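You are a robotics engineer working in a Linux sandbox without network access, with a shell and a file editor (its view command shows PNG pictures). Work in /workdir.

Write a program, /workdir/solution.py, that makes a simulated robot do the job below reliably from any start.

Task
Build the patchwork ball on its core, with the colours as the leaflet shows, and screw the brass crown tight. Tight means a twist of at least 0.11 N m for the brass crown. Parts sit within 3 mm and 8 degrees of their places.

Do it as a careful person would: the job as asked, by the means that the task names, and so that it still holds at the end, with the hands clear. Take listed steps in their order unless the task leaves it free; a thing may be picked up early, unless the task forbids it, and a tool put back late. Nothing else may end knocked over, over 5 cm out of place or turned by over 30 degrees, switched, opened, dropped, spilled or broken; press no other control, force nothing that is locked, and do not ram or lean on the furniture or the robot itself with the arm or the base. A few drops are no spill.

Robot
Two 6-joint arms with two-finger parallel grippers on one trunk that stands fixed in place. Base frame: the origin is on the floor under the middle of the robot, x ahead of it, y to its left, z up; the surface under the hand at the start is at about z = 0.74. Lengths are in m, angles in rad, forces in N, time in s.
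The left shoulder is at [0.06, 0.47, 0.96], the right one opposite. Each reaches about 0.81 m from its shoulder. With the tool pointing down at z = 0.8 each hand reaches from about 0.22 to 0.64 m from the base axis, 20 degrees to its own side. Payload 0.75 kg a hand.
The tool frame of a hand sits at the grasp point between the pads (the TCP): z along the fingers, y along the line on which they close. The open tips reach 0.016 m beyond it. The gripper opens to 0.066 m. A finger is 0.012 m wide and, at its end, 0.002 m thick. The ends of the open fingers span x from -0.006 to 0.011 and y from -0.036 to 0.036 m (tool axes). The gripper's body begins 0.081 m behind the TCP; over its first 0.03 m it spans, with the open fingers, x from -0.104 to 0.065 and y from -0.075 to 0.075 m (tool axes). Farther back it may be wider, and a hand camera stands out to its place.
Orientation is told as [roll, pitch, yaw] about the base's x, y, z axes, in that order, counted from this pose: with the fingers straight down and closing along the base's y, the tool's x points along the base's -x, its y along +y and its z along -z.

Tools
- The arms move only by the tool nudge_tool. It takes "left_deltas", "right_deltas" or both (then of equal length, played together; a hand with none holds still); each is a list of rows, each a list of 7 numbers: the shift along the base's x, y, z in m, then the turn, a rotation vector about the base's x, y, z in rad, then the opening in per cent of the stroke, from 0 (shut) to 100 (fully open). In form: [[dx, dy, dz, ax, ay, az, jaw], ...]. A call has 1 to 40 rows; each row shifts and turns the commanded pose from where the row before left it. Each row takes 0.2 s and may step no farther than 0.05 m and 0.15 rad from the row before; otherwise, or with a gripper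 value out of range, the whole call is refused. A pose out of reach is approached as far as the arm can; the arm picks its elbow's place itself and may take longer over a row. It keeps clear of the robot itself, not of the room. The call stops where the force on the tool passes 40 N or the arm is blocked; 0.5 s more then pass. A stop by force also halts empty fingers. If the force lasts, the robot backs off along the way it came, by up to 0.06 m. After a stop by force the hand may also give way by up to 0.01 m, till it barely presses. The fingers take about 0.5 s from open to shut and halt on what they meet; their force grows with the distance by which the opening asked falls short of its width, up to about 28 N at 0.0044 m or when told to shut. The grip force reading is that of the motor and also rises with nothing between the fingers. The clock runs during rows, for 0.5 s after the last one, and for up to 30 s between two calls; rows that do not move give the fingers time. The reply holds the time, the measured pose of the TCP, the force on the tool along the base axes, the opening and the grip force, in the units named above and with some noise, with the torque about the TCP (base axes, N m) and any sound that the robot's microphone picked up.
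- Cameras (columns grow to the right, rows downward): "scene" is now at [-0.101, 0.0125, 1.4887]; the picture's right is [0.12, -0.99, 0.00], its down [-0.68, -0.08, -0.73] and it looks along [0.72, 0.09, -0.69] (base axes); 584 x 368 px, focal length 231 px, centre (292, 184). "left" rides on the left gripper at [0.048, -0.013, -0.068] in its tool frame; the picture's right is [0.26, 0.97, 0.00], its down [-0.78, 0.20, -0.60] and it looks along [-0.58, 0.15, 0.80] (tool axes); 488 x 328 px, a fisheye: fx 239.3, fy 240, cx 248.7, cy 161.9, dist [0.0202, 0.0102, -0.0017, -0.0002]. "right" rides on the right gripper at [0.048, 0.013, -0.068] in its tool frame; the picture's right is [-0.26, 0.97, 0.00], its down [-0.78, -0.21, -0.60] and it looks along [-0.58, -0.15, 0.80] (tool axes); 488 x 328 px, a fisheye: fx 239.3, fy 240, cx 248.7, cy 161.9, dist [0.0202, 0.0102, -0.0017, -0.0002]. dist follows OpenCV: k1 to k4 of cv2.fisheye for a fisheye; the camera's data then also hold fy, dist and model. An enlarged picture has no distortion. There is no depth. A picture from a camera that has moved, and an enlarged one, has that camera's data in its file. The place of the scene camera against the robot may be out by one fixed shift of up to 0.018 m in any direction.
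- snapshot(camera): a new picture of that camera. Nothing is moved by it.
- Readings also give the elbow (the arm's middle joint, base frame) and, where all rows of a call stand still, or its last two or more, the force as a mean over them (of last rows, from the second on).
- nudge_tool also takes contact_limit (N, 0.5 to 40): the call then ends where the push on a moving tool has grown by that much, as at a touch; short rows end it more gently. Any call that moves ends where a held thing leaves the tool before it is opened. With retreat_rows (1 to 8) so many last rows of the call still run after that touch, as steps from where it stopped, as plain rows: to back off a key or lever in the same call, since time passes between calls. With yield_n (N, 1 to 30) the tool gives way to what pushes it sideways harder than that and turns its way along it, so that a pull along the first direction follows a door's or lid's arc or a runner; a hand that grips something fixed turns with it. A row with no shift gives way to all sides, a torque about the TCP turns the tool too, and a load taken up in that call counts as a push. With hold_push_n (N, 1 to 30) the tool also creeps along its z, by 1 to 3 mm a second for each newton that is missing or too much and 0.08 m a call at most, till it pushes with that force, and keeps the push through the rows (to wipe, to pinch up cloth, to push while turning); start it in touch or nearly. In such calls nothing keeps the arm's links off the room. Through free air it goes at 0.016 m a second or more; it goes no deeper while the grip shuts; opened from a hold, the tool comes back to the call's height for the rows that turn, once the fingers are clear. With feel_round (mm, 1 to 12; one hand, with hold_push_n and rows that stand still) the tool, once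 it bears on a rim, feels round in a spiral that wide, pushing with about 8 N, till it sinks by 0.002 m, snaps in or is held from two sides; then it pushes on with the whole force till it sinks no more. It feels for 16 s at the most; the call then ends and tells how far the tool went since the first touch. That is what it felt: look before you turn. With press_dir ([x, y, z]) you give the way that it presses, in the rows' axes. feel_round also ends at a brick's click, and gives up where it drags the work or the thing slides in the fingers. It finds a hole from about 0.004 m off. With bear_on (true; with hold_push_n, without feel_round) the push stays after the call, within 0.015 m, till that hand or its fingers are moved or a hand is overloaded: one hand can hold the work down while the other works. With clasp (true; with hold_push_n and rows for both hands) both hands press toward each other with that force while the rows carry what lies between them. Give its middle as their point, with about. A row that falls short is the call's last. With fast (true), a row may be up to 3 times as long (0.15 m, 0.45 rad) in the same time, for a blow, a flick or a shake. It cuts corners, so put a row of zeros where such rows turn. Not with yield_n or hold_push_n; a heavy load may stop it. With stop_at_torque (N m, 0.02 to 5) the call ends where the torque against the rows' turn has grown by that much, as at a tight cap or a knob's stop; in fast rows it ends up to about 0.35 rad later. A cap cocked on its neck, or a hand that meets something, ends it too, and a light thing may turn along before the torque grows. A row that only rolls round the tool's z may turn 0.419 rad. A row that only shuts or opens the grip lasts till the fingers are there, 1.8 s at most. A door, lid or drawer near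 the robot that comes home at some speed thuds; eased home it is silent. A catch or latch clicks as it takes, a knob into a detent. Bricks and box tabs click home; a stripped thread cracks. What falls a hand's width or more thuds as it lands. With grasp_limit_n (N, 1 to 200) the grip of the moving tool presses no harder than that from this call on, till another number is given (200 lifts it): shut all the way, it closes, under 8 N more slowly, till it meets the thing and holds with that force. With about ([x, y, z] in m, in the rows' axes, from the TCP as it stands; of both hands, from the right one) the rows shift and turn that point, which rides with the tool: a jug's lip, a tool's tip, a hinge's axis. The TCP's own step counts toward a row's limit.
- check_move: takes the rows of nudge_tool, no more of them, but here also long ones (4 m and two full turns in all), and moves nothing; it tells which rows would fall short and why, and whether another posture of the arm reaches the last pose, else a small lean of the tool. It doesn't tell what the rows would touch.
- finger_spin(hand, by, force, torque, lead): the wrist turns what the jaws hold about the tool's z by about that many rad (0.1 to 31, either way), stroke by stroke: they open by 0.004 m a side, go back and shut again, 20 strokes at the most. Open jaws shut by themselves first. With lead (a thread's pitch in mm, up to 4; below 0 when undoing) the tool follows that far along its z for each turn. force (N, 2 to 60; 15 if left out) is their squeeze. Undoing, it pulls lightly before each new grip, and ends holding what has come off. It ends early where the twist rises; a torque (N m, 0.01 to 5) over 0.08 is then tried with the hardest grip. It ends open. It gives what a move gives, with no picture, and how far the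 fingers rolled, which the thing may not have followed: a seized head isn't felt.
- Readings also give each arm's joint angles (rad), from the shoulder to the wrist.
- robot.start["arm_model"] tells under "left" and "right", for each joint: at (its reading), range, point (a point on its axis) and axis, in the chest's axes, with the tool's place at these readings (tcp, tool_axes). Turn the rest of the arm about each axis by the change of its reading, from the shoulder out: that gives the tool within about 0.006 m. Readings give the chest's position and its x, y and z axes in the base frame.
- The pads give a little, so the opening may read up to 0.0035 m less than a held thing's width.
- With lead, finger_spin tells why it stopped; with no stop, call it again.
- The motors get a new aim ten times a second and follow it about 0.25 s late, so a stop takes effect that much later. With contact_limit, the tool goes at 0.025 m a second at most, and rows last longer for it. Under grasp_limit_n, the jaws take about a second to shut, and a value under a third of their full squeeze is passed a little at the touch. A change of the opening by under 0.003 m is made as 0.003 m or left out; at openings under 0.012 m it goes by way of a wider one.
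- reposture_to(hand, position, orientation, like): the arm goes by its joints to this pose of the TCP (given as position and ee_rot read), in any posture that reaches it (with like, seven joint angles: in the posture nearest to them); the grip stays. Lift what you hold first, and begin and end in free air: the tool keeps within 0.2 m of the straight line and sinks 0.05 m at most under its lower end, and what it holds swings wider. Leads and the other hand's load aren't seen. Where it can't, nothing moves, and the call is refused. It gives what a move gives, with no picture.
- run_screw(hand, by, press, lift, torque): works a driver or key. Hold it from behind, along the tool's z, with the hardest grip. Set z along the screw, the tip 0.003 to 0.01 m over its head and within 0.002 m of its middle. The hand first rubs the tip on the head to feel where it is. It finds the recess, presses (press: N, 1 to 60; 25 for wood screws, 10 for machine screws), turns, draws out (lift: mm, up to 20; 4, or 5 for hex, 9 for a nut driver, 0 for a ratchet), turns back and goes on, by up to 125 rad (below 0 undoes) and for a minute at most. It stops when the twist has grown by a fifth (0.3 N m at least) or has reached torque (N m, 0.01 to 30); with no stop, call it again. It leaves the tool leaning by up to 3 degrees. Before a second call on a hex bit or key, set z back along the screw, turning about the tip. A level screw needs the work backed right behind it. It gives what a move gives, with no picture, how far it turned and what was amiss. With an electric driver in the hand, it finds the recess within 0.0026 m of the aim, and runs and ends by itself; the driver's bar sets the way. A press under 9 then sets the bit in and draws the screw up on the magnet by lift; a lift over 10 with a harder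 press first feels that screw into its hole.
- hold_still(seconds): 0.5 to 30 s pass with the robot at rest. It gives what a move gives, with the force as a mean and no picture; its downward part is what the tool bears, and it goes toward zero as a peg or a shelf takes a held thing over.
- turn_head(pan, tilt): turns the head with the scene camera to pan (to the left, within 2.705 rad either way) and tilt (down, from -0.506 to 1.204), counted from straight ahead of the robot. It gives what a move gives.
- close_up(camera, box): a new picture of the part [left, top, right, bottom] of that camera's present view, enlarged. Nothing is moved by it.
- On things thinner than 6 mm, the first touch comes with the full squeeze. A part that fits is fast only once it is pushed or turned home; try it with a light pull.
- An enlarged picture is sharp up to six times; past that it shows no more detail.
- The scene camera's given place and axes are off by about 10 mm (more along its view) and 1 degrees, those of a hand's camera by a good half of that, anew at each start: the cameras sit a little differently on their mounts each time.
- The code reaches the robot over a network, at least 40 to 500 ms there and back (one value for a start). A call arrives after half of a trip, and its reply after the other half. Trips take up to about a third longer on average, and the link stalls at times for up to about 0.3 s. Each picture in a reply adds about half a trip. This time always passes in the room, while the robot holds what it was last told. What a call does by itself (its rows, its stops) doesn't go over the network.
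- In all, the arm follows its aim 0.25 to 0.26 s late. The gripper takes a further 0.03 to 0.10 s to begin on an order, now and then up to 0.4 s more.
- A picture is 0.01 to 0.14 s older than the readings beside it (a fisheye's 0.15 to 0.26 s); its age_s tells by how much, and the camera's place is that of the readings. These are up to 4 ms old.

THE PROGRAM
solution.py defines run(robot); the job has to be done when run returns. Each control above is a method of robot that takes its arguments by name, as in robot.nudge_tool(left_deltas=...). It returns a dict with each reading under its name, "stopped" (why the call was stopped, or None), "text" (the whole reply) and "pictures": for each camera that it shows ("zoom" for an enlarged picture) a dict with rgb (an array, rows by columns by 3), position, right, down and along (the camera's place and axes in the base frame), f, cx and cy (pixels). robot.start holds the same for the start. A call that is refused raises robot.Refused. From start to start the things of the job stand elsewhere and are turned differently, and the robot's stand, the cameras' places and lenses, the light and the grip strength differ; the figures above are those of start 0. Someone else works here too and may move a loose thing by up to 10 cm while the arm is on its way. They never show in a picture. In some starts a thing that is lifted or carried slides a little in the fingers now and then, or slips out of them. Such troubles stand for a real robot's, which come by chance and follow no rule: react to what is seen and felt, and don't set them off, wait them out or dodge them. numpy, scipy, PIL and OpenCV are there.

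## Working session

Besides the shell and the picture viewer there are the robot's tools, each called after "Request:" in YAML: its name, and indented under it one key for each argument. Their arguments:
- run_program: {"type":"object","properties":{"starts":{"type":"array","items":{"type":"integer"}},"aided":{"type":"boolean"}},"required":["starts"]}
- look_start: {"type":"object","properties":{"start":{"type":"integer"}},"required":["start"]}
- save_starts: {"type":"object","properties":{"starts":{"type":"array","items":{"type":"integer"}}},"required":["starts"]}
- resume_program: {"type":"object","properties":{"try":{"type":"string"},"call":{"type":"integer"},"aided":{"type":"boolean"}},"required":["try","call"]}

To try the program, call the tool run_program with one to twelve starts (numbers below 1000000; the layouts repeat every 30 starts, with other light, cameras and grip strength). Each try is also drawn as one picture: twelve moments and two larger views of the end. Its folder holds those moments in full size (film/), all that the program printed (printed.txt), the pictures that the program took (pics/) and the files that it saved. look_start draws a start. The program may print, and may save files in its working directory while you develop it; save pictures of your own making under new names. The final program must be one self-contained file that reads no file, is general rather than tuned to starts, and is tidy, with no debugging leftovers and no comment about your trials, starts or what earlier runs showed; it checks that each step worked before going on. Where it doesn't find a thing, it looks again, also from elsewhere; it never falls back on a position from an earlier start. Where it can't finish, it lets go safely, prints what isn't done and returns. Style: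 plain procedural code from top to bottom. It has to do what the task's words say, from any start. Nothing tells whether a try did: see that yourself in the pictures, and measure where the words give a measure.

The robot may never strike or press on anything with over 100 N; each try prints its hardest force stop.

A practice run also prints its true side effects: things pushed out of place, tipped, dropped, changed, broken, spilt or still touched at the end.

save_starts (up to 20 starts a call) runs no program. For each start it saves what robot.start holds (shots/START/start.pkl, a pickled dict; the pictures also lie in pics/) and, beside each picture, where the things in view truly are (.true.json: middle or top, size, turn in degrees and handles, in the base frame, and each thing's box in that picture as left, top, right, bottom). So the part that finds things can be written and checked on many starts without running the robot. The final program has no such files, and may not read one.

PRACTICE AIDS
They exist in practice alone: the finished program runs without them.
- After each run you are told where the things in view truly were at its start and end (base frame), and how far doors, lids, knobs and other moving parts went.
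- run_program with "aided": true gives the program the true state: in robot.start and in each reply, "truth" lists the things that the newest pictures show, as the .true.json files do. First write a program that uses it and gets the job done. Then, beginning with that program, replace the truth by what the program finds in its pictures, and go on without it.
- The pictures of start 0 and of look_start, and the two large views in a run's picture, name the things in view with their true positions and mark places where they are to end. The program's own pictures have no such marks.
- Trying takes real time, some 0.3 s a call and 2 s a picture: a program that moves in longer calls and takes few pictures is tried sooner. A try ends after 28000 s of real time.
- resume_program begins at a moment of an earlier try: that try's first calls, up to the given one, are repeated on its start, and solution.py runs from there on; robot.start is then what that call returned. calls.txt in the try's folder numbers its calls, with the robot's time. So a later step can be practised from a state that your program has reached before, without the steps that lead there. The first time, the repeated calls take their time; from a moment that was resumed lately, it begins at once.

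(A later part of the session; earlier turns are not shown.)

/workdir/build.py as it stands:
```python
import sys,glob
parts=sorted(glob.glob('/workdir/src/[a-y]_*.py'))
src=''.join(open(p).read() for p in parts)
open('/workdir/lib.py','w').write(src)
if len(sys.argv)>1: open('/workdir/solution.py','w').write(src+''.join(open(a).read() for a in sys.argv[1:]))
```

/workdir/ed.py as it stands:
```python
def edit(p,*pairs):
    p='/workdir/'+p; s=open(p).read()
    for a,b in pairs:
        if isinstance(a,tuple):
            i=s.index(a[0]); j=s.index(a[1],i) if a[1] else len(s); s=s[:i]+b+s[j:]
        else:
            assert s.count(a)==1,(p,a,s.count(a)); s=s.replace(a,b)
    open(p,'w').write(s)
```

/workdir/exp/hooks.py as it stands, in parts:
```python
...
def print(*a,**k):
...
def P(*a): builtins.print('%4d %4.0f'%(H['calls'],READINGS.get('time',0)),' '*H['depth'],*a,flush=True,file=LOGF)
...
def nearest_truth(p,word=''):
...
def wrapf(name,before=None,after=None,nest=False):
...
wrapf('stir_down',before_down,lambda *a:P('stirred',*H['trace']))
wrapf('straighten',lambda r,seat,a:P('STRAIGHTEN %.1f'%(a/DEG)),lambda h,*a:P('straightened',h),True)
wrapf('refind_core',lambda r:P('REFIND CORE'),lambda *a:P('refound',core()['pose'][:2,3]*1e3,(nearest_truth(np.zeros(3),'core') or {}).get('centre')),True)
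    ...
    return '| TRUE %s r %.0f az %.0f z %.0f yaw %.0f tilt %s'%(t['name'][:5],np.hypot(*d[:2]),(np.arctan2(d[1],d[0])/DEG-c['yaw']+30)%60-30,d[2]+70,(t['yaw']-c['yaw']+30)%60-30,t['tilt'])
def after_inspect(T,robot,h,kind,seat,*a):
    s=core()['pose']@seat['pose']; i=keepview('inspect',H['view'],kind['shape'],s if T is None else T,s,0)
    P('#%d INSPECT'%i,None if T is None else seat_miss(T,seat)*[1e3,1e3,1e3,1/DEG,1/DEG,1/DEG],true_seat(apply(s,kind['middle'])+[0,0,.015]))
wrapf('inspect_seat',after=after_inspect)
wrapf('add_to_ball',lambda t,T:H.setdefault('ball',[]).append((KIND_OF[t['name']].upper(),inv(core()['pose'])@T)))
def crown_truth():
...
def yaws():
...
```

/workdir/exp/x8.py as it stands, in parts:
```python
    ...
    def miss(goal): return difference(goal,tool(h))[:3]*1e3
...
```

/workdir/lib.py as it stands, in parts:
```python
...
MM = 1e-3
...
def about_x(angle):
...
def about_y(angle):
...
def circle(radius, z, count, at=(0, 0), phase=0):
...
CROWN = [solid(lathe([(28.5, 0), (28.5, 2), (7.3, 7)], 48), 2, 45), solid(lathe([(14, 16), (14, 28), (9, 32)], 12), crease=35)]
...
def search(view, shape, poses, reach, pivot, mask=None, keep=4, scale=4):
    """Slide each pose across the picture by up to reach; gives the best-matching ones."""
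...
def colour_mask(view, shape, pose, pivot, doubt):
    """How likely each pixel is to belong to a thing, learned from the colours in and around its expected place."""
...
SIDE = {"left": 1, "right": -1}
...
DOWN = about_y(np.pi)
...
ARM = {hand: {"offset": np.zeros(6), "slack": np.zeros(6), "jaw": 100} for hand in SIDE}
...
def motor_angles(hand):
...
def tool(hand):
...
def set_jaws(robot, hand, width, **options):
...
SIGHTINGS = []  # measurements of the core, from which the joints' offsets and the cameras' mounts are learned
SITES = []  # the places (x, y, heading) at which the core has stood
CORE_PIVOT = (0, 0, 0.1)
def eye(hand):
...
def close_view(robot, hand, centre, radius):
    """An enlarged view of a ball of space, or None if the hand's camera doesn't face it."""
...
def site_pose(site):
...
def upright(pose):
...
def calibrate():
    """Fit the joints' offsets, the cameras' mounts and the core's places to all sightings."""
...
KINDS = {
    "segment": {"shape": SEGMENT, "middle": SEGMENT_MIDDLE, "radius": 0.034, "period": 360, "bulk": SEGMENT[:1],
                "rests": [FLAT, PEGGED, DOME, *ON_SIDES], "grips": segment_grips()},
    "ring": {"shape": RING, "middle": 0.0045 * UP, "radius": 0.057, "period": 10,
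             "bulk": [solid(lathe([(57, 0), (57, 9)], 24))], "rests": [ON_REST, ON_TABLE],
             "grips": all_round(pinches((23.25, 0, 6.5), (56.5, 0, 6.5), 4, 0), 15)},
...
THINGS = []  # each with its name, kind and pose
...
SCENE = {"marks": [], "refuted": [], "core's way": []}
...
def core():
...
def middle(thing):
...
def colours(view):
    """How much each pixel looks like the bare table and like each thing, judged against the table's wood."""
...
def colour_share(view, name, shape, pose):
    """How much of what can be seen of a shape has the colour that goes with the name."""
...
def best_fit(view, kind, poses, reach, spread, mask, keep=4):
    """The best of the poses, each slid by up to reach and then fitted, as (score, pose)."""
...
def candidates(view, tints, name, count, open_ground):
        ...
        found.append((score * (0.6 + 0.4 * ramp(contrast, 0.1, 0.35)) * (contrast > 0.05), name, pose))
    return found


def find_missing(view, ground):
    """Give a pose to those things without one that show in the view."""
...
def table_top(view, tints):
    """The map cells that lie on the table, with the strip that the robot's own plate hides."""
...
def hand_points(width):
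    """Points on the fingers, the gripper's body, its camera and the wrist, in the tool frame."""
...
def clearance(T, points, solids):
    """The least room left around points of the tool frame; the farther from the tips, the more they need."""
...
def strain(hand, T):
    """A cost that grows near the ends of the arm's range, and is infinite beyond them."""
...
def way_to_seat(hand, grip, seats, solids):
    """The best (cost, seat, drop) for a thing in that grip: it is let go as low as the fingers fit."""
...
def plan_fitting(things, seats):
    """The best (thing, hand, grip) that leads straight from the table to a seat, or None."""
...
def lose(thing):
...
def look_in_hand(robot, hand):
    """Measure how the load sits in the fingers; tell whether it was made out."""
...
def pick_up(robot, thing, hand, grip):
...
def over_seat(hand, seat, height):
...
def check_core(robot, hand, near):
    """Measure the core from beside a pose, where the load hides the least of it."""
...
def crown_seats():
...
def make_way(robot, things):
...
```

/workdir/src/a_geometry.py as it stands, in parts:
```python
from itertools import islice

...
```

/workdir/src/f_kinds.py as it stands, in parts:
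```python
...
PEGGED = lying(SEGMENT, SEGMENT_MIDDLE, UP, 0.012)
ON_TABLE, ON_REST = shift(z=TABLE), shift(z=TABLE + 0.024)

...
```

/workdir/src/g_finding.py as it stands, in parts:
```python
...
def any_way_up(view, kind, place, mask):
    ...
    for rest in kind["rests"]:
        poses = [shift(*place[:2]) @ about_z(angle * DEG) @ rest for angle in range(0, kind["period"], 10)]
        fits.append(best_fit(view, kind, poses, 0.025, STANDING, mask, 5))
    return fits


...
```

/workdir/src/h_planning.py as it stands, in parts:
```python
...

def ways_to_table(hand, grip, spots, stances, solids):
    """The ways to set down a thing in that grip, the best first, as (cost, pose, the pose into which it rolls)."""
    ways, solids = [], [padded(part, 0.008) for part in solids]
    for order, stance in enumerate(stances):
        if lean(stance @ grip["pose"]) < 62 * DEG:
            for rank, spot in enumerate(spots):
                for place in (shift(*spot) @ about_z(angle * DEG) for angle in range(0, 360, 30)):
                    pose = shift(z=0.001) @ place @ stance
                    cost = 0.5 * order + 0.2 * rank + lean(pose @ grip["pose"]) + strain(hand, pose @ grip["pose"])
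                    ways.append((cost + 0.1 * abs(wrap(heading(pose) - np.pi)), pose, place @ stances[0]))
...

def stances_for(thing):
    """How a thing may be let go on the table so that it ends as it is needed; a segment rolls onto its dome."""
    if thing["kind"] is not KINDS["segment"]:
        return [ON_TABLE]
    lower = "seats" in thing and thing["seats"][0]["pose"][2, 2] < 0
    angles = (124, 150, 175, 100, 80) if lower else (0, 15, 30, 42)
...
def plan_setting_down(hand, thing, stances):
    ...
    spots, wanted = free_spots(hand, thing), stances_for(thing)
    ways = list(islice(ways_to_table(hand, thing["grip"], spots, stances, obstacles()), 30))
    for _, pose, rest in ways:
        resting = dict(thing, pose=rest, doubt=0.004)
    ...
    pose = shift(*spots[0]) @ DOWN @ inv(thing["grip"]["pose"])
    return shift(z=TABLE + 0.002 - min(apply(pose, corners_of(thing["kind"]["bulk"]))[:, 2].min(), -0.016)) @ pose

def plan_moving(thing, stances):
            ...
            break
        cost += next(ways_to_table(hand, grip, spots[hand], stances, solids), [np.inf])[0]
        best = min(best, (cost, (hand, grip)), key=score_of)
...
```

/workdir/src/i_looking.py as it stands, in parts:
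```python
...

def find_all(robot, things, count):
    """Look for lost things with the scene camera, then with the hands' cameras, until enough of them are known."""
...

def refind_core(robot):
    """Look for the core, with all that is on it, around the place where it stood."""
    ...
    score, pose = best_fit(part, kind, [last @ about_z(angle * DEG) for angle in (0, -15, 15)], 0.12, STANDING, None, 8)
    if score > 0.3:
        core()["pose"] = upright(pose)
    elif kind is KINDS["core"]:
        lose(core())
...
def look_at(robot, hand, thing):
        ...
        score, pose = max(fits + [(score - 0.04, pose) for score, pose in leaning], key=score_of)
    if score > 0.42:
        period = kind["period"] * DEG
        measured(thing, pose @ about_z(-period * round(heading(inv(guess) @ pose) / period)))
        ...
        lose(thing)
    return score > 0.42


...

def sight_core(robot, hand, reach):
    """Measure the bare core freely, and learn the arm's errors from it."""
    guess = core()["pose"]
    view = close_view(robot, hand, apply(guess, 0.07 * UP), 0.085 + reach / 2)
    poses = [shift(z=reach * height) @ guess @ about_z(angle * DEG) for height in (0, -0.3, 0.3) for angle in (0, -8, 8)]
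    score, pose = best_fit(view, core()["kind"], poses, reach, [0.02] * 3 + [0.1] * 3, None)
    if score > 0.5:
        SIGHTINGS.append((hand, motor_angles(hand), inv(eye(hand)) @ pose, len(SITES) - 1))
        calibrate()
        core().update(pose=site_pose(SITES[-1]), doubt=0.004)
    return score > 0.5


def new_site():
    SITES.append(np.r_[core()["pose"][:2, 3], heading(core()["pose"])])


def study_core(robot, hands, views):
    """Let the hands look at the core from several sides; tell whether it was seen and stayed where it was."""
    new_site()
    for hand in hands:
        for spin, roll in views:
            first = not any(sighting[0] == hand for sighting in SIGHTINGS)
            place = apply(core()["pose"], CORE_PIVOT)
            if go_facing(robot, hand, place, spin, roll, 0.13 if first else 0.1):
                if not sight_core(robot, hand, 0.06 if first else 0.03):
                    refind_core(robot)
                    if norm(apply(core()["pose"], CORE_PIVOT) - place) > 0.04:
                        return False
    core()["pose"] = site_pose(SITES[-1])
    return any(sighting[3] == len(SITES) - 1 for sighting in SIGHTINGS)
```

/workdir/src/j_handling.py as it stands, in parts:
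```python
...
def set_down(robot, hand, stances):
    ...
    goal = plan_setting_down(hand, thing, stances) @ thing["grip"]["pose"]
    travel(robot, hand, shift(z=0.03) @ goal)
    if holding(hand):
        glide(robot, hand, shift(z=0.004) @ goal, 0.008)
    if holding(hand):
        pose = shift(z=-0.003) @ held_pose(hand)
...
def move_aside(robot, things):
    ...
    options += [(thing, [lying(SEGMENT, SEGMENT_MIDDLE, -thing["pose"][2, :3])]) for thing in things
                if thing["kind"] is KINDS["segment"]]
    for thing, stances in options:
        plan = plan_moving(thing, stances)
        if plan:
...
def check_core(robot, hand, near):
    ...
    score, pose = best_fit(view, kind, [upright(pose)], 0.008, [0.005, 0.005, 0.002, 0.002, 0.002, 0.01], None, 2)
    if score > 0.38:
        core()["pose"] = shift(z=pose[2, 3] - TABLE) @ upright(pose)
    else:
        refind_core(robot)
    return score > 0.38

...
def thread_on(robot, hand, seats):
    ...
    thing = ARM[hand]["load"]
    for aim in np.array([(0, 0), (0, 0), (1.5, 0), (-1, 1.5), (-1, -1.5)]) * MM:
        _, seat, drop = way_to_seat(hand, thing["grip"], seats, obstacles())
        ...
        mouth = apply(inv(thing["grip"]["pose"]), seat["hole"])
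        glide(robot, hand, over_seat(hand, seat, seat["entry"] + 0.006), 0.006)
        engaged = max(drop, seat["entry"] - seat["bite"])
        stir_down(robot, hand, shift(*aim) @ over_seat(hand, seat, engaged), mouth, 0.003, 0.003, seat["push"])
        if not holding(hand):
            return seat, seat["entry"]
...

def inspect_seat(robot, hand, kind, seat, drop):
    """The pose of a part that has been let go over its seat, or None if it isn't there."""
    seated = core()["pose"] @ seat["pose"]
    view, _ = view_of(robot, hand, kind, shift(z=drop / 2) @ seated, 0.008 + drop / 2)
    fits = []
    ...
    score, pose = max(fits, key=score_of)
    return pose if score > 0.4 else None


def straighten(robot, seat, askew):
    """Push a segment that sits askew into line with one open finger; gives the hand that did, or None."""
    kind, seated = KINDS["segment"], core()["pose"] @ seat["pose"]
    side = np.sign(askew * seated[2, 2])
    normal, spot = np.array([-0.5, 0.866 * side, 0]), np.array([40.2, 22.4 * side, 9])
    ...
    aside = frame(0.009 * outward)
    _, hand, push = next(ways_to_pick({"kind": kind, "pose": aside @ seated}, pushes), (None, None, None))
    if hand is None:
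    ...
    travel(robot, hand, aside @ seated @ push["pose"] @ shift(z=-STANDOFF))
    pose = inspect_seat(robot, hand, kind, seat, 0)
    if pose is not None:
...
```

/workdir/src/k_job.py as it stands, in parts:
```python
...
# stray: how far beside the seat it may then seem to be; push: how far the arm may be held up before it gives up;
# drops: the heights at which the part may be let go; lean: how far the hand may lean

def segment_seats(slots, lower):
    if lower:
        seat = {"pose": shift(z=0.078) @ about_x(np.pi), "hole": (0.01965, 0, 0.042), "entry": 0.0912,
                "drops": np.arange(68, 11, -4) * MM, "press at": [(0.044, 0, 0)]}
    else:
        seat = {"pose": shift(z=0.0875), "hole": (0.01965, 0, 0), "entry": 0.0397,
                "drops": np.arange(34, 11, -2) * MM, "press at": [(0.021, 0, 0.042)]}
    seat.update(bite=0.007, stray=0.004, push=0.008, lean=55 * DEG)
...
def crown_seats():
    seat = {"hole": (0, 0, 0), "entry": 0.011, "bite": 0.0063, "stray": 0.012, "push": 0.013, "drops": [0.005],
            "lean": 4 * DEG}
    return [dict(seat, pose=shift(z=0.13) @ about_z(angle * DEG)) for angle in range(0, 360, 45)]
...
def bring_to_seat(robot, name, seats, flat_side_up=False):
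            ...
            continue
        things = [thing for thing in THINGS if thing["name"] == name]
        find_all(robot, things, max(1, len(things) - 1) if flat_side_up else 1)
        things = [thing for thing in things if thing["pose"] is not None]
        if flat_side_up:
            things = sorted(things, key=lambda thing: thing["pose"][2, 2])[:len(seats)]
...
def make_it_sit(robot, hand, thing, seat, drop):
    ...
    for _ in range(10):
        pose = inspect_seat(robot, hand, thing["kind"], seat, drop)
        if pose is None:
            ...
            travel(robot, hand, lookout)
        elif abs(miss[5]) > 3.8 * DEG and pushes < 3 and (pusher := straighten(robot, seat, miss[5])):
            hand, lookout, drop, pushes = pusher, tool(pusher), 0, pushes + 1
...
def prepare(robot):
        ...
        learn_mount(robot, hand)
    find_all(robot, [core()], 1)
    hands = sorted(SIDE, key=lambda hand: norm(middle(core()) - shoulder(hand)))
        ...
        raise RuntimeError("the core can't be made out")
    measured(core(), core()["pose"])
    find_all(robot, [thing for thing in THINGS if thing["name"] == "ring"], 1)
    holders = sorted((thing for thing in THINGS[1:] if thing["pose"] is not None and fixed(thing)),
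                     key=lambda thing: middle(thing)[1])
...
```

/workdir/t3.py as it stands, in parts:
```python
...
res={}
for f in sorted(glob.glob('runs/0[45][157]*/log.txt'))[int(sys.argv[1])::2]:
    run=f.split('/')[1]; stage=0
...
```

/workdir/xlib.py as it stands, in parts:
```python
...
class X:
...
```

```bash
cd /workdir && cut -c1-170 runs/055_start33/log.txt | sed 's/the commanded pose is now.*//' | grep -v "settle\|check_core\|CHECKPOINT\|THREAD$\|grip True\|stroke\|regrip\|look_at n3 0.[5-7]\|look_in_hand n1 0.[5-7]\|sight_core" | sed 's/ cost .*//; s/ lean [0-9]*$//' | awk '/fit_part/{f=1} f' | grep -B3 -A12 "left the tool" | cut -c1-140 | head -75
```

```text
 224  519  #54 INSPECT [ 0.4 -0.1  1.5 -0.5 -0.4  0.7] | TRUE cream r 33 az 2 z 57 yaw 0 tilt 179
 224  519  ===== fit_part cream
 224  519  TAKE cream left at [397.9 304.8 778.9]
 232  533  !! nudge_tool [('stopped', 'stopped in row 6 (left hand): the held thing left the tool; 
 232  535  MAKE WAY
 232  535   TAKE cream right at [ 531.1 -513.3  757.4]
 242  556   SET DOWN
 247  568    #58 look_at n3 0.16 [ 4.1 25.3 -1.2] [ -1.2   0.1 -17.8] err [ 0.4  1.1 14.8]
 247  568    any way ['0.20', '0.20', '0.55', '0.19', '0.21']
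 247  568  TAKE cream right at [ 462.  -412.5  757. ]
 263  604   stirred -3.2,1.9|13(-2) 1.1,2.0|8(1) -0.4,0.3|7(1) 0.9,0.7|1(3)
 268  618   stirred 0.7,1.2|37(3) -0.0,0.3|26(1) 0.3,1.0|13(2) 0.0,0.5|2(2) -0.0,0.3|-2(-1)
 268  618  threaded (-60, 46)
 271  622  #64 INSPECT [ 0.2  0.6  2.2 -0.2  0.1 -0.4] | TRUE cream r 33 az -2 z 57 yaw 0 tilt 179
 271  622  ===== fit_part ring
 271  622  MAKE WAY
--
 417  960    any way ['0.28', '0.25', '0.40', '0.30', '0.32']
 417  960  MAKE WAY
 417  960   TAKE cream left at [435.6 463.1 758.6]
 422  968    !! nudge_tool [('stopped', 'stopped in row 1 (left hand): the held thing left the tool; 
 424  973   grip False w 31.4/38.5
 424  973  MAKE WAY
 424  973   TAKE cream left at [437.4 464.7 759. ]
 426  977    #101 look_at n3 0.39 [-1.4 -2.3 -0.2] [-1.8 -2.4 11.3] err [ 7.3 -4.8  3.7]
 426  977    any way ['0.24', '0.27', '0.45', '0.31', '0.40']
 426  977   grip False w 31.4/42.0
 426  977  MAKE WAY
 426  977   TAKE cream left at [434.5 463.7 758.8]
 434  989   SET DOWN
 439 1003    #104 look_at n3 0.20 [ 7.3 11.1 -1.1] [-0.4 -0.   5.6] err [ 5.7 -6.3  9. ]
 439 1003    any way ['0.56', '0.18', '0.26', '0.29', '0.29']
 439 1003  TAKE cream left at [466.7 477.  759.3]
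--
 487 1106  #116 INSPECT [ 0.2 -0.7  2.9 -0.3  0.1  1.2] | TRUE red b r 33 az -0 z 109 yaw 0 tilt 0
 487 1106  ===== fit_part red
 487 1106  TAKE red left at [566.4  37.4 757. ]
 498 1126   !! nudge_tool [('stopped', 'stopped in row 15 (left hand): the held thing left the tool; 
 498 1131  threaded None
 506 1138  found [('red', [436, -71])]
 506 1138  MAKE WAY
 506 1138   TAKE red right at [436.9 -71.4 755.9]
 515 1156   SET DOWN
 520 1170  TAKE red right at [ 344.2 -187.5  757.5]
 537 1206   ^^ yaws +0 +0 +0 +0 +0 +0 +3 +0 +0 +0 +1 core [0.282, 0.002] -91.0 0 fit_part bring_to_seat thread_on stir_down stir
 538 1213   stirred 0.0,0.8|15(3) -0.3,-0.6|10(1) -2.1,1.9|10(7) -1.6,2.4|9(10) -1.2,2.3|9(12) -0.8,1.9|9(13)
 548 1227   ^^ yaws +0 +0 +0 +1 +0 +0 -1 +0 +0 +0 +1 core [0.282, 0.002] -91.0 0 fit_part bring_to_seat thread_on stir_down stir
 549 1234   stirred 0.4,0.8|16(4) -0.9,-2.2|10(1) 3.1,0.8|8(3) -0.1,-0.5|4(2) 0.7,1.0|1(4)
 551 1238   stirred 0.7,1.0|4(4) 0.0,-0.2|1(1)
 551 1238  threaded (-60, 31)
 554 1241  #130 INSPECT [-0.7  0.9  0.4  0.2  0.   0.6] | TRUE red b r 32 az -3 z 109 yaw -1 tilt 0
 554 1241  MAKE WAY
 554 1241   TAKE crown left at [661.1  61.9 752.5]
 563 1259   !! nudge_tool [('stopped', 'stopped in row 8 (left hand): the held thing left the tool; 
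 571 1267  found [('crown', [659, 61])]
 571 1267  MAKE WAY
 571 1267   TAKE crown left at [659.4  61.8 752.7]
 573 1274    any way ['0.55']
 584 1289   #133 look_in_hand n1 0.44 [ 0.4 -1.3 -0.7] [-0.8  1.9  0.6] err [-0.2 -5.5  0.3]
 584 1289   #134 look_in_hand n44 0.47 [-0.1 -0.4 -1.1] [-17.5   0.    1.5] err [-0.2 -5.7  0.7]
 584 1289   SET DOWN
 589 1301  TAKE crown left at [312.3 189.7 753.9]
 607 1340   stirred 1.7,1.1|14(3) 1.7,1.4|10(2) 0.6,0.7|8(3) 0.9,-0.3|6(2) 0.6,0.2|2(1) -0.2,0.3|0(2)
 608 1340  threaded (0, 5)
 641 1434  ~~ moved ball core stand [0.285, 0.0, 0.81] [0.287, 0.004, 0.81] -92.0 0 hand 0.09
 678 1547  !! nudge_tool [('stopped', 'stopped in row 35 (left hand): the torque grew by the amount asked; 
```

```bash
cd /workdir && python3 - <<'EOF'
from ed import edit
edit('src/a_geometry.py',("import islice","import islice, product"))
edit('src/i_looking.py',
(("def find_all(","def refind_core"),'''def find_any(robot, things, suits=lambda pose: True):
    """Look with the scene camera, then with the hands' cameras, until a thing that suits, or every one, is known."""
    def known():
        return [thing for thing in things if thing["pose"] is not None]

    places = [(hand, np.array([x, y * SIDE[hand], TABLE])) for hand in SIDE
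              for x, y in ((0.3, 0.12), (0.6, 0.12), (0.6, 0.42), (0.35, 0.5))]
    for hand, place in [("head", None), *places, ("head", None)]:
        if len(known()) == len(things) or any(suits(thing["pose"]) for thing in known()):
            break
        if hand == "head":
            view = scene_view(robot)
            SCENE.setdefault("table", table_top(view, colours(view)))
        elif go_facing(robot, hand, place, 0, 0, 0.24):
            view = close_view(robot, hand, place, 0.2)
        else:
            continue
        find_missing(view, cv2.erode(SCENE["table"], np.ones((9, 9))))
    if not known():
        raise RuntimeError(f"the {things[0]['name']} part can't be found")
    return known()


'''),
("""    if score > 0.3:
        core()["pose"] = upright(pose)
""","""    if score > 0.3:
        core().update(pose=upright(pose), ray=apply(inv(view["eye"]) @ upright(pose), kind["middle"]))
"""),
("find_all(robot, [core()], 1)","find_any(robot, [core()])"),
("""    if score > 0.42:
        period""","""    found = score > (0.5 if thing is core() else 0.42)
    if found:
        period"""),
("    return score > 0.42\n","    return found\n"),
(("def sight_core(",None),'''def sight_core(robot, hand, reach):
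    """Measure the bare core freely, and learn the arm's errors from it."""
    guess = site_pose(SITES[-1])
    view = close_view(robot, hand, apply(guess, 0.07 * UP), 0.085 + reach / 2)
    poses = [shift(z=reach * height) @ guess @ about_z(angle * DEG) for height in (0, -0.3, 0.3) for angle in (0, -8, 8)]
    score, pose = best_fit(view, core()["kind"], poses, reach, [0.02] * 3 + [0.1] * 3, None)
    if score > 0.57:
        SIGHTINGS.append((hand, motor_angles(hand), inv(eye(hand)) @ pose, len(SITES) - 1))
        calibrate()
        core().update(pose=site_pose(SITES[-1]), doubt=0.004)
    return score > 0.57


def core_moved(robot, seen):
    """Tell whether the scene camera now sees the core elsewhere."""
    refind_core(robot)
    return norm(difference(core()["pose"], seen)[:3]) > 0.005


def study_core(robot, hands, views):
    """Let the hands look at the core from several sides; tell whether it was seen and stayed where it was."""
    refind_core(robot)
    seen, earlier = core()["pose"], len(SIGHTINGS)
    SITES.append(np.r_[seen[:2, 3], heading(seen)])
    for hand, (spin, roll) in product(hands, views):
        first = not any(sighting[0] == hand for sighting in SIGHTINGS)
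        reach = 0.06 if first or len(SIGHTINGS) == earlier else 0.025
        if go_facing(robot, hand, apply(site_pose(SITES[-1]), CORE_PIVOT), spin, roll, 0.13 if first else 0.1):
            if not sight_core(robot, hand, reach) and core_moved(robot, seen):
                break
    if core_moved(robot, seen) or len(SIGHTINGS) == earlier:
        del SIGHTINGS[earlier:]
        calibrate()
        return False
    measured(core(), site_pose(SITES[-1]))
    return True
'''))
edit('src/j_handling.py',
("""    if score > 0.38:
""","""    if score > 0.45:
"""),("return score > 0.38","return score > 0.45"),
(("def inspect_seat(","    seated = core"),'''def inspect_seat(robot, hand, thing, seat, drop):
    """The pose of a part that has been let go over its seat, or None if it isn't there."""
'''),
("""    seated = core()["pose"] @ seat["pose"]
    view, _ = view_of(robot, hand, kind, shift(z=drop""","""    kind, seated = thing["kind"], core()["pose"] @ seat["pose"]
    view, _ = view_of(robot, hand, kind, shift(z=drop"""),
("    return pose if score > 0.4 else None","    return pose if score > 0.4 and colour_share(view, thing[\"name\"], kind[\"shape\"], pose) > 0.5 else None"),
("def straighten(robot, seat, askew):","def straighten(robot, thing, seat, askew):"),
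("""    kind, seated = KINDS["segment"], core()["pose"] @ seat["pose"]
    side""","""    seated = core()["pose"] @ seat["pose"]
    side"""),
("""ways_to_pick({"kind": kind, "pose": aside @ seated}, pushes)""","""ways_to_pick(dict(thing, pose=aside @ seated), pushes)"""),
("pose = inspect_seat(robot, hand, kind, seat, 0)","pose = inspect_seat(robot, hand, thing, seat, 0)"),
("""    travel(robot, hand, shift(z=0.03) @ goal)
    if holding(hand):
        glide(robot, hand, shift(z=0.004) @ goal, 0.008)
""","""    travel(robot, hand, shift(z=0.026) @ goal)
    if holding(hand):
        glide(robot, hand, goal, 0.008)
"""))
edit('src/h_planning.py',
("def ways_to_table(hand, grip, spots, stances, solids):\n    \"\"\"The ways to set down a thing in that grip, the best first, as (cost, pose, the pose into which it rolls).\"\"\"",
 "def ways_to_table(hand, grip, spots, stances, solids, height):\n    \"\"\"The ways to let a thing go at a height over the table, the best first, as (cost, pose, where it rolls to).\"\"\""),
("        if lean(stance @ grip[\"pose\"]) < 62 * DEG:","        if lean(stance @ grip[\"pose\"]) < 61 * DEG + height / 0.05:"),
("pose = shift(z=0.001) @ place @ stance","pose = shift(z=height) @ place @ stance"),
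("""    ways = list(islice(ways_to_table(hand, thing["grip"], spots, stances, obstacles()), 30))
""","""    ways = [way for height in (0.005, 0.008)
            for way in islice(ways_to_table(hand, thing["grip"], spots, stances, obstacles(), height), 20)]
"""),
("return shift(z=TABLE + 0.002 - min(","return shift(z=TABLE + 0.006 - min("),
("spots[hand], stances, solids), [np.inf])","spots[hand], stances, solids, 0.001), [np.inf])"))
edit('src/k_job.py',
("""        things = [thing for thing in THINGS if thing["name"] == name]
        find_all(robot, things, max(1, len(things) - 1) if flat_side_up else 1)
        things = [thing for thing in things if thing["pose"] is not None]
""","""        things = find_any(robot, [thing for thing in THINGS if thing["name"] == name],
                          lambda pose: pose[2, 2] < 0.5 or not flat_side_up)
"""),
("inspect_seat(robot, hand, thing[\"kind\"], seat, drop)","inspect_seat(robot, hand, thing, seat, drop)"),
("straighten(robot, seat, miss[5])","straighten(robot, thing, seat, miss[5])"),
("find_all(robot, [core()], 1)","find_any(robot, [core()])"),
("""    measured(core(), core()["pose"])
    find_all(robot, [thing for thing in THINGS if thing["name"] == "ring"], 1)
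""","""    find_any(robot, [thing for thing in THINGS if thing["name"] == "ring"])
"""))
edit('exp/hooks.py',
("def after_inspect(T,robot,h,kind,seat,*a):\n    s=","def after_inspect(T,robot,h,thing,seat,*a):\n    kind=thing['kind']; s="),
("lambda r,seat,a:P('STRAIGHTEN","lambda r,t,seat,a:P('STRAIGHTEN"),
("wrapf('inspect_seat',after=after_inspect)","wrapf('inspect_seat',after=after_inspect)\nwrapf('colour_share',after=lambda r,*a:r<.65 and P('colour %.2f'%r))"))
import glob,re
tab={}
for f in sorted(glob.glob('runs/0[45][157]*/log.txt')):
    t=open(f).read()
    if 'CHECKPOINT 1\n' not in t: continue
    for k,seg in enumerate(t.split('===== fit_part')[1:]):
        seg=seg.split('CHECKPOINT')[0]
        tab.setdefault(k,[]).append(seg.count('check_core'))
for k,v in tab.items(): print(k,''.join(map(str,v)))
EOF
grep -n "find_all\|new_site\|inspect_seat\|straighten\|study_core\|sight_core" mock.py src/*.py | cut -c1-120
```

```text
0 11111111111111210111
1 1111112111111111111
2 1111111111111111111
3 1311111111111311211
4 1111211111211111111
5 1111111211111111211
6 1211111111111111111
7 1111111121111111111
8 1101111111211111121
9 111111211111112111
10 100111111111112111
11 1122111111121231
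12 1113111221212212
mock.py:28:def find_all(robot,things,count):
mock.py:31:for f in (pick_up,set_down,pull_core,thread_on,fit_part,find_all,visit): setattr(lib,f.__name__,f)
src/i_looking.py:175:def sight_core(robot, hand, reach):
src/i_looking.py:194:def study_core(robot, hands, views):
src/i_looking.py:203:            if not sight_core(robot, hand, reach) and core_moved(robot, seen):
src/j_handling.py:240:def inspect_seat(robot, hand, thing, seat, drop):
src/j_handling.py:255:def straighten(robot, thing, seat, askew):
src/j_handling.py:268:    pose = inspect_seat(robot, hand, thing, seat, 0)
src/k_job.py:87:    """Look at a part that has been let go, and press it down or straighten it; tell whether it is on it
src/k_job.py:90:        pose = inspect_seat(robot, hand, thing, seat, drop)
src/k_job.py:101:        elif abs(miss[5]) > 3.8 * DEG and pushes < 3 and (pusher := straighten(robot, thing, seat, miss
src/k_job.py:208:    if not any(study_core(robot, hands, [(0, 0), (70, 15), (130, -15), (-60, -15), (-120, 15)]) for _ i
src/k_job.py:218:        if study_core(robot, ("right", "left"), [(0, 0), (110, -10), (-110, 10)]):
```

```bash
cd /workdir && python3 - <<'EOF'
s=open('mock.py').read()
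import re
print(s[s.index('def find_all'):s.index('def find_all')+330])
s=s.replace("def find_all(robot,things,count):","def find_all(robot,things,count=0):").replace("for f in (pick_up,","def find_any(robot,things,suits=None): find_all(robot,things); return [t for t in things if t['pose'] is not None]\nfor f in (find_any,pick_up,")
open('mock.py','w').write(s)
EOF
grep -n "CHECKPOINT 13" runs/055_start28/log.txt runs/055_start33/log.txt runs/055_start14/log.txt; cat > exp/x49.py <<'EOF'
RESUME=RESUME_PATH
def thread_on(robot,h,seats):
    thing=ARM[h]['load']; rng=np.random.default_rng(1); _,seat,drop=way_to_seat(h,thing['grip'],seats,obstacles())
    for k in range(18):
        if k%3==0: err=rng.normal(0,.0012,2)*(k>0)
        bias=(0,.002,.004)[k%3]
        if not holding(h): break
        H['quiet']=1
        check_core(robot,h,over_seat(h,seat,seat['entry']+.03)); travel(robot,h,over_seat(h,seat,seat['entry']+.02)); look_in_hand(robot,h)
        mouth=apply(inv(thing['grip']['pose']),seat['hole']); out=(core()['pose']@seat['pose'])[:2,0]; aim=shift(*(err+bias*out))
        glide(robot,h,aim@over_seat(h,seat,seat['entry']+.006),.006)
        if bias>.003:
            stir_down(robot,h,aim@over_seat(h,seat,seat['entry']-.003),mouth,.003,.0015,.004); aim=shift(*err)
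        stir_down(robot,h,aim@over_seat(h,seat,max(drop,seat['entry']-.007)),mouth,.003,.003)
        t=nearest_truth(tool(h)[:3,3],'red ball')
        P('RESULT bias',bias,'err',err*1e3,'z %.0f'%((t['centre'][2]-.849)*1e3),yaws()[-24:])
        glide(robot,h,shift(z=.025)@tool(h),.008)
    raise SystemExit
EOF
sed "s#RESUME_PATH#'/workdir/runs/055_start28/state13.pkl'#" exp/x49.py > exp/x49a.py; python3 build.py exp/hooks.py exp/x49a.py
```

```text
def find_all(robot,things,count):
    if any(t['pose'] is None for t in things): raise RuntimeError('lost '+things[0]['name'])
def visit(robot,thing): thing['doubt']=.004; return True
for f in (pick_up,set_down,pull_core,thread_on,fit_part,find_all,visit): setattr(lib,f.__name__,f)
def setup(s):
    THINGS.clear(); FIXTURES.clea
runs/055_start28/log.txt:264: 470  940  CHECKPOINT 13
runs/055_start33/log.txt:298: 487 1106  CHECKPOINT 13
runs/055_start14/log.txt:244: 429  942  CHECKPOINT 13
```

Request:
resume_program:
  try: "055_start28"
  call: 470
  aided: true

```text
start 28: the program ran to its end; ended at 1013 s after 33 calls; force stops 0; side effects: none; picture: runs/056_start28/film.png
truly, at the start (base frame, m): ball core stand middle [0.561, -0.123, 0.81], turned -95.0 degrees; red ball segment middle [0.492, 0.106, 0.773], turned -177.0 degrees; blue ball segment middle [0.586, 0.031, 0.773], turned -177.0 degrees; cream ball segment middle [0.487, 0.185, 0.773], turned -177.0 degrees; red ball segment middle [0.577, 0.191, 0.773], turned -177.0 degrees; blue ball segment middle [0.582, 0.111, 0.773], turned -177.0 degrees; cream ball segment middle [0.496, 0.026, 0.773], turned -177.0 degrees; blue ball segment middle [0.505, -0.344, 0.761], turned 145.0 degrees; cream ball segment middle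 [0.508, -0.575, 0.761], turned 135.0 degrees; red ball segment middle [0.341, -0.065, 0.761], turned 112.0 degrees; blue ball segment middle [0.687, -0.161, 0.761], turned -54.0 degrees; cream ball segment middle [0.437, -0.133, 0.761], turned -40.0 degrees; red ball segment middle [0.349, -0.234, 0.761], turned -94.0 degrees; gold braid ring middle [0.622, -0.357, 0.768], turned -78.0 degrees; brass crown middle [0.281, 0.064, 0.756], turned 9.0 degrees; segment peg board middle [0.551, 0.109, 0.757], turned -87.0 degrees
truly, at the end (base frame, m): ball core stand middle [0.294, -0.001, 0.81], turned -98.0 degrees; red ball segment middle [0.325, 0.011, 0.797], turned 21.0 degrees; blue ball segment middle [0.289, -0.034, 0.797], turned -99.0 degrees; cream ball segment middle [0.268, 0.02, 0.797], turned 141.0 degrees; red ball segment middle [0.263, -0.013, 0.797], turned -159.0 degrees; blue ball segment middle [0.299, 0.032, 0.797], turned 81.0 degrees; cream ball segment middle [0.32, -0.022, 0.797], turned -39.0 degrees; blue ball segment middle [0.325, 0.011, 0.849], turned 20.0 degrees; cream ball segment middle [0.288, -0.034, 0.849], turned -100.0 degrees; red ball segment middle [0.269, 0.019, 0.849], turned 141.0 degrees; blue ball segment middle [0.263, -0.013, 0.849], turned -160.0 degrees; cream ball segment middle [0.299, 0.032, 0.849], turned 82.0 degrees; red ball segment middle [0.437, -0.102, 0.761], turned -123.0 degrees; gold braid ring middle [0.295, -0.002, 0.823], turned 81.0 degrees; brass crown middle [0.314, 0.158, 0.756], turned 175.0 degrees; segment peg board middle [0.546, 0.111, 0.757], turned -86.0 degrees
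```

```bash
cd /workdir; grep "RESULT\|stirred\|CRASH\|!!" runs/056_start28/log.txt | cut -c10-170
```

```text
  stirred -1.8,0.5|9(0) -1.4,0.5|8(-1) 0.3,1.5|6(1) -1.1,-0.3|3(1) -1.2,0.0|3(-2) -0.6,0.7|2(1)
  RESULT bias 0 err [0. 0.] z 36  b-2 c+0 r-1 b-2 r-1z145
  !! nudge_tool [('stopped', 'stopped in row 9 (right hand): the held thing left the tool; the commanded pose is now the measured one'), ('heard', 'thud')]
  stirred 2.8,1.5|20(3) -0.1,0.4|16(2) -0.5,0.6|16(2) -1.3,-1.2|12(0) 0.7,1.2|11(2) -0.8,-0.3|8(2) 0.2,-0.1|5(3) -0.1,0.5|3(3) 0.6,1.2|1(3)
  RESULT bias 0.002 err [0. 0.] z 0  r-1 c-2 b-2 c+0 r-1 b-2
```

```bash
cd /workdir && sed -n 62,72p src/f_kinds.py; sed -n 88,96p src/b_models.py | cut -c1-200; python3 show.py 055_start33 "[131,132,133]" 3 1
```

```text
             "bulk": [solid(lathe([(57, 0), (57, 9)], 24))], "rests": [ON_REST, ON_TABLE],
             "grips": all_round(pinches((23.25, 0, 6.5), (56.5, 0, 6.5), 4, 0), 15)},
    "crown": {"shape": CROWN, "middle": 0.014 * UP, "radius": 0.031, "period": 30, "bulk": CROWN, "rests": [ON_TABLE],
              "grips": all_round(pinches((-13.5, 0, 22), (13.5, 0, 22), 8, 0, 0), 15)},
    "core": {"shape": CORE, "middle": 0.05 * UP, "radius": 0.075, "period": 60,
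             "bulk": [solid(lathe([(61, 0), (61, 6.7), (29, 35.5)], 24)), *CORE[2:]], "rests": [ON_TABLE],
             "grips": all_round(pinches((-22.75, 0, 60), (22.75, 0, 60), 16, 0), 60)}}
HIGH_CORE_GRIPS = all_round(pinches((-22.75, 0, 112), (22.75, 0, 112), 12, 0), 60)
KIND_OF = {"core": "core", "ring": "ring", "crown": "crown", "red": "segment", "blue": "segment", "cream": "segment"}
        finger["edges"] = finger["edges"][finger["edges"][:, 2] > -0.022]
        fingers.append(finger)
    return fingers


SEGMENT = segment_shape()
CORE = core_shape()
RING = [solid(lathe([(55.2, 0), (56.5, 1), (56.5, 8), (55.2, 9)], 72), 3, 60), hole_rim(23.25, 9, 1, count=48)]
CROWN = [solid(lathe([(28.5, 0), (28.5, 2), (7.3, 7)], 48), 2, 45), solid(lathe([(14, 16), (14, 28), (9, 32)], 12), crease=35)]
```

View /workdir/pics/a.png

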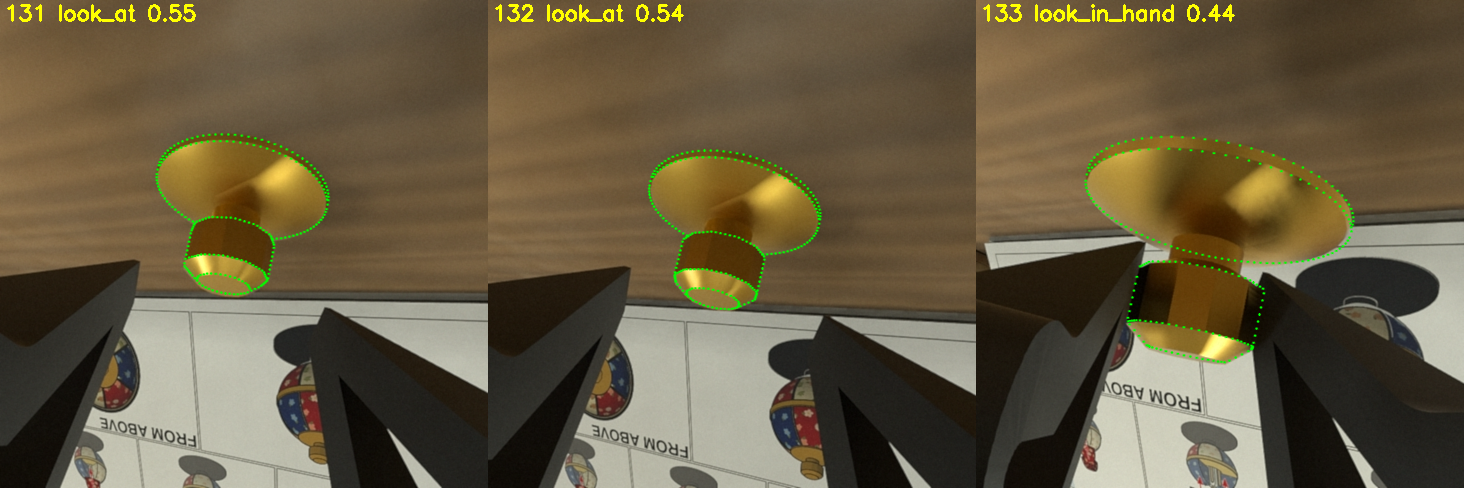

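```bash
cd /workdir && python3 - <<'EOF'
from ed import edit
edit('src/f_kinds.py',
("ON_TABLE, ON_REST =","""CROWN_MIDDLE = 0.014 * UP
CROWN_TOPPLED = [lying(CROWN, CROWN_MIDDLE, down) for down in ((0.836, 0.224, 0.5), UP)]
ON_TABLE, ON_REST ="""),
(('    "crown": {"shape"','    "core": {"shape"'),'''    "crown": {"shape": CROWN, "middle": CROWN_MIDDLE, "radius": 0.031, "period": 30, "bulk": CROWN,
              "rests": [ON_TABLE, *CROWN_TOPPLED],
              "grips": all_round(pinches((-13.5, 0, 22), (13.5, 0, 22), 8, 0, 0), 15)
              + all_round(pinches((-28.5, 0, 1), (28.5, 0, 1), 6, 1.5), 30)},
'''))
edit('src/g_finding.py',
("""        poses = [shift(*place[:2]) @ about_z(angle * DEG) @ rest for angle in range(0, kind["period"], 10)]
""","""        period = kind["period"] if abs(rest[2, 2]) > 0.9 else 360
        poses = [shift(*place[:2]) @ about_z(angle * DEG) @ rest for angle in range(0, period, 10)]
"""))
edit('src/h_planning.py',
("""    \"\"\"How a thing may be let go on the table so that it ends as it is needed; a segment rolls onto its dome.\"\"\"
    if thing["kind"] is not KINDS["segment"]:
        return [ON_TABLE]
""","""    \"\"\"How a thing may be let go on the table so that it tips toward the way it is needed, the best first.\"\"\"
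    if thing["name"] == "ring":
        return [ON_TABLE @ (about_x(np.pi) @ shift(z=-0.009) if "pose" in thing and False else np.eye(4))]
    if thing["name"] == "crown":
        downs = [down for tilt in np.array([40, 125]) * DEG for down in circle(np.sin(tilt), -np.cos(tilt), 12)]
        return [ON_TABLE] + [lying(CROWN, CROWN_MIDDLE, down) for down in downs]
""".replace(""" @ (about_x(np.pi) @ shift(z=-0.009) if "pose" in thing and False else np.eye(4))""","")))
edit('src/j_handling.py',
("""        glide(robot, hand, over_seat(hand, seat, seat["entry"] + 0.006), 0.006)
        engaged = max(drop, seat["entry"] - seat["bite"])
        stir_down(robot, hand, shift(*aim) @ over_seat(hand, seat, engaged), mouth, 0.003, 0.003, seat["push"])
""","""        aside = shift(*(core()["pose"] @ seat["pose"])[:2, :2] @ (aim + [seat["wide"], 0]))
        glide(robot, hand, aside @ over_seat(hand, seat, seat["entry"] + 0.006), 0.006)
        engaged = max(drop, seat["entry"] - seat["bite"])
        stir_down(robot, hand, aside @ over_seat(hand, seat, engaged), mouth, 0.003, 0.003, seat["push"])
"""),
("np.array([(0, 0), (0, 0), (1.5, 0), (-1, 1.5), (-1, -1.5)]) * MM","np.array([(0, 0), (0, 0), (-1.5, 0), (1, 1.5), (1, -1.5)]) * MM"))
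edit('src/k_job.py',
("""# drops: the heights at which the part may be let go; lean: how far the hand may lean
""","""# wide: how far outside its place it comes in, where there is more room between its neighbours;
# drops: the heights at which the part may be let go; lean: how far the hand may lean
"""),
("""        seat = {"pose": shift(z=0.078) @ about_x(np.pi), "hole": (0.01965, 0, 0.042), "entry": 0.0912,
""","""        seat = {"pose": shift(z=0.078) @ about_x(np.pi), "hole": (0.01965, 0, 0.042), "entry": 0.0912, "wide": 0,
"""),
("""        seat = {"pose": shift(z=0.0875), "hole": (0.01965, 0, 0), "entry": 0.0397,
""","""        seat = {"pose": shift(z=0.0875), "hole": (0.01965, 0, 0), "entry": 0.0397, "wide": 0.0009 * slots[0],
"""),
("""            "lean": 7 * DEG, "press at\"""","""            "wide": 0, "lean": 7 * DEG, "press at\""""),
("""            "lean": 4 * DEG}""","""            "wide": 0, "lean": 4 * DEG}"""))
EOF
python3 build.py; cat > t5.py <<'EOF'
from show import *
import re
kind=lib.KINDS['crown']
for f in sorted(glob.glob('runs/055*/log.txt')):
    run=f.split('/')[1]; L=open(f).read().split('\n'); out=[]
    for a,b in zip(L,L[1:]):
        m=re.search(r'#(\d+) look_at',b)
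        if 'TAKE crown' in a and m:
            t,v,k=load(run,int(m.group(1))); mask=lib.colour_mask(v,kind['shape'],k['T'],kind['middle'],.01)
            out.append(' '.join('%.2f'%s for s,p in lib.any_way_up(v,kind,lib.apply(k['T'],kind['middle']),mask)))
    print(run[-2:],out)
EOF
OMP_NUM_THREADS=1 python3 t5.py & cat > t6.py <<'EOF'
from mock import *
for place in [(.42,.15),(.55,-.25),(.68,.1),(.25,-.15)]:
  for rn,rest in zip(('side','top'),CROWN_TOPPLED):
    out=[]
    for yaw in range(0,360,60 if rn=='side' else 400):
        setup(8); t=next(t for t in THINGS if t['name']=='crown'); THINGS[:]=[core(),t]; core()['pose']=shift(.29,0,TABLE)
        t.update(pose=shift(*place)@about_z(yaw*DEG)@rest,doubt=.004); st=stances_for(t); p=plan_moving(t,st)
        if p:
            c,pose,_=next(ways_to_table(p[0],p[1],free_spots(p[0],t),st,obstacles(t),.001))
            out.append('%s%.0f>%.0f(t%.0f)'%(p[0][0],lean(t['pose']@p[1]['pose'])/DEG,lean(pose@p[1]['pose'])/DEG,np.arccos(pose[2,2])/DEG))
        else: out.append('none')
    print(place,rn,*out,flush=True)
EOF
time OMP_NUM_THREADS=1 timeout 500 python3 t6.py "[]"; wait
```

```text
(0.42, 0.15) side l0>14(t125) l0>14(t125) l0>14(t125) l0>14(t125) l0>14(t125) l0>14(t125)
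14 ['0.58 0.26 0.19', '0.56 0.26 0.16']
16 ['0.63 0.23 0.08', '0.57 0.17 0.06', '0.57 0.22 0.16']
18 ['0.65 0.17 0.21', '0.57 0.23 0.18']
20 ['0.58 0.17 0.14', '0.54 0.22 0.13']
21 ['0.56 0.25 0.18', '0.56 0.25 0.13']
22 ['0.55 0.28 0.21', '0.54 0.25 0.16']
26 []
28 ['0.60 0.28 0.16', '0.58 0.22 0.13']
32 ['0.66 0.23 0.04', '0.58 0.20 0.17']
33 ['0.58 0.19 0.23', '0.56 0.18 0.22', '0.56 0.22 0.17']
(0.42, 0.15) top l5>50(t125)
(0.55, -0.25) side r0>14(t125) r0>14(t125) r0>14(t125) r0>14(t125) r0>14(t125) r0>14(t125)
(0.55, -0.25) top r0>55(t125)
(0.68, 0.1) side none none l55>28(t40) none none l41>39(t125)
(0.68, 0.1) top l45>25(t125)
(0.25, -0.15) side r0>14(t125) r0>14(t125) r0>14(t125) r0>14(t125) r0>14(t125) r0>14(t125)
(0.25, -0.15) top r0>55(t125)
real	0m38.537s
user	0m46.926s
sys	0m0.739s
```

```bash
cd /workdir && python3 - <<'EOF'
from ed import edit
edit('src/h_planning.py',
(("def stances_for(thing):","    lower = \"seats\""),'''def tilted_crown(tilt):
    return [lying(CROWN, CROWN_MIDDLE, down) for down in circle(np.sin(tilt), -np.cos(tilt), 12)]


def stances_for(thing):
    """How a thing may be let go on the table so that it ends as it is needed; a segment rolls onto its dome."""
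    if thing["kind"] is not KINDS["segment"]:
        return [ON_TABLE] + (tilted_crown(40 * DEG) if thing["name"] == "crown" else [])
'''),
("cost = 0.5 * order + 0.2 * rank","cost = 0.5 * min(order, 4) + 0.2 * rank"))
edit('src/j_handling.py',
("""                if thing["kind"] is KINDS["segment"]]
""","""                if thing["kind"] is KINDS["segment"]]
    options += [(thing, tilted_crown(125 * DEG)) for thing in things if thing["name"] == "crown"]
"""))
s=open('t6.py').read().replace("p=plan_moving(t,st)\n","p=plan_moving(t,st)\n        if not p: st=tilted_crown(125*DEG); p=plan_moving(t,st)\n"); open('t6.py','w').write(s)
EOF
python3 build.py; time OMP_NUM_THREADS=1 timeout 500 python3 t6.py "[]"
```

```text
(0.42, 0.15) side l20>61(t40) l20>61(t40) l24>60(t40) l20>61(t40) l24>60(t40) l20>61(t40)
(0.42, 0.15) top l5>50(t125)
(0.55, -0.25) side r0>14(t125) r24>60(t40) r20>61(t40) r24>60(t40) r20>61(t40) r20>61(t40)
(0.55, -0.25) top r0>55(t125)
(0.68, 0.1) side none none l55>28(t40) none none l41>39(t125)
(0.68, 0.1) top l45>10(t125)
(0.25, -0.15) side r20>61(t40) r38>45(t40) r0>14(t125) r0>14(t125) r24>60(t40) r20>61(t40)
(0.25, -0.15) top r0>55(t125)
real	0m55.123s
user	0m52.963s
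sys	0m0.563s
```

```bash
cd /workdir && cat > exp/x50.py <<'EOF'
def experiment(robot):
    prepare(robot); rng=np.random.default_rng(int(abs(core()['pose'][0,3])*1e5)); seats=crown_seats()
    def truth():
        t=nearest_truth(np.zeros(3),'crown'); return t and (t['centre'],t['tilt'])
    for k in range(4):
        for _ in range(8):
            things=find_any(robot,[t for t in THINGS if t['name']=='crown']); things[0]['seats']=seats
            P('STATE',middle(things[0])*1e3,'tilt %.0f'%(np.arccos(things[0]['pose'][2,2])/DEG),truth())
            plan=plan_fitting(things,seats)
            if plan is None: make_way(robot,things)
            elif pick_up(robot,*plan): break
        else: P('GAVE UP'); return
        if k==3: break
        thing,h,_=plan; spot=free_spots(h,thing)[0]
        for _ in range(200):
            T=shift(*spot,TABLE+(.16,.10,.13)[k])@about_z(rng.uniform(-3,3))@about_y(rng.uniform(.7,1.1))@about_z(rng.uniform(-3,3))@DOWN
            if strain(h,T)<.3 and clearance(T,hand_points(.066),obstacles())>.01: break
        travel(robot,h,T); set_jaws(robot,h,.066); holding(h); lose(ARM[h].pop('load',thing)); robot.hold_still(seconds=3); P('DROPPED')
    withdraw(robot)
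EOF
python3 build.py exp/hooks.py exp/x50.py
```

```text
(no output)
```

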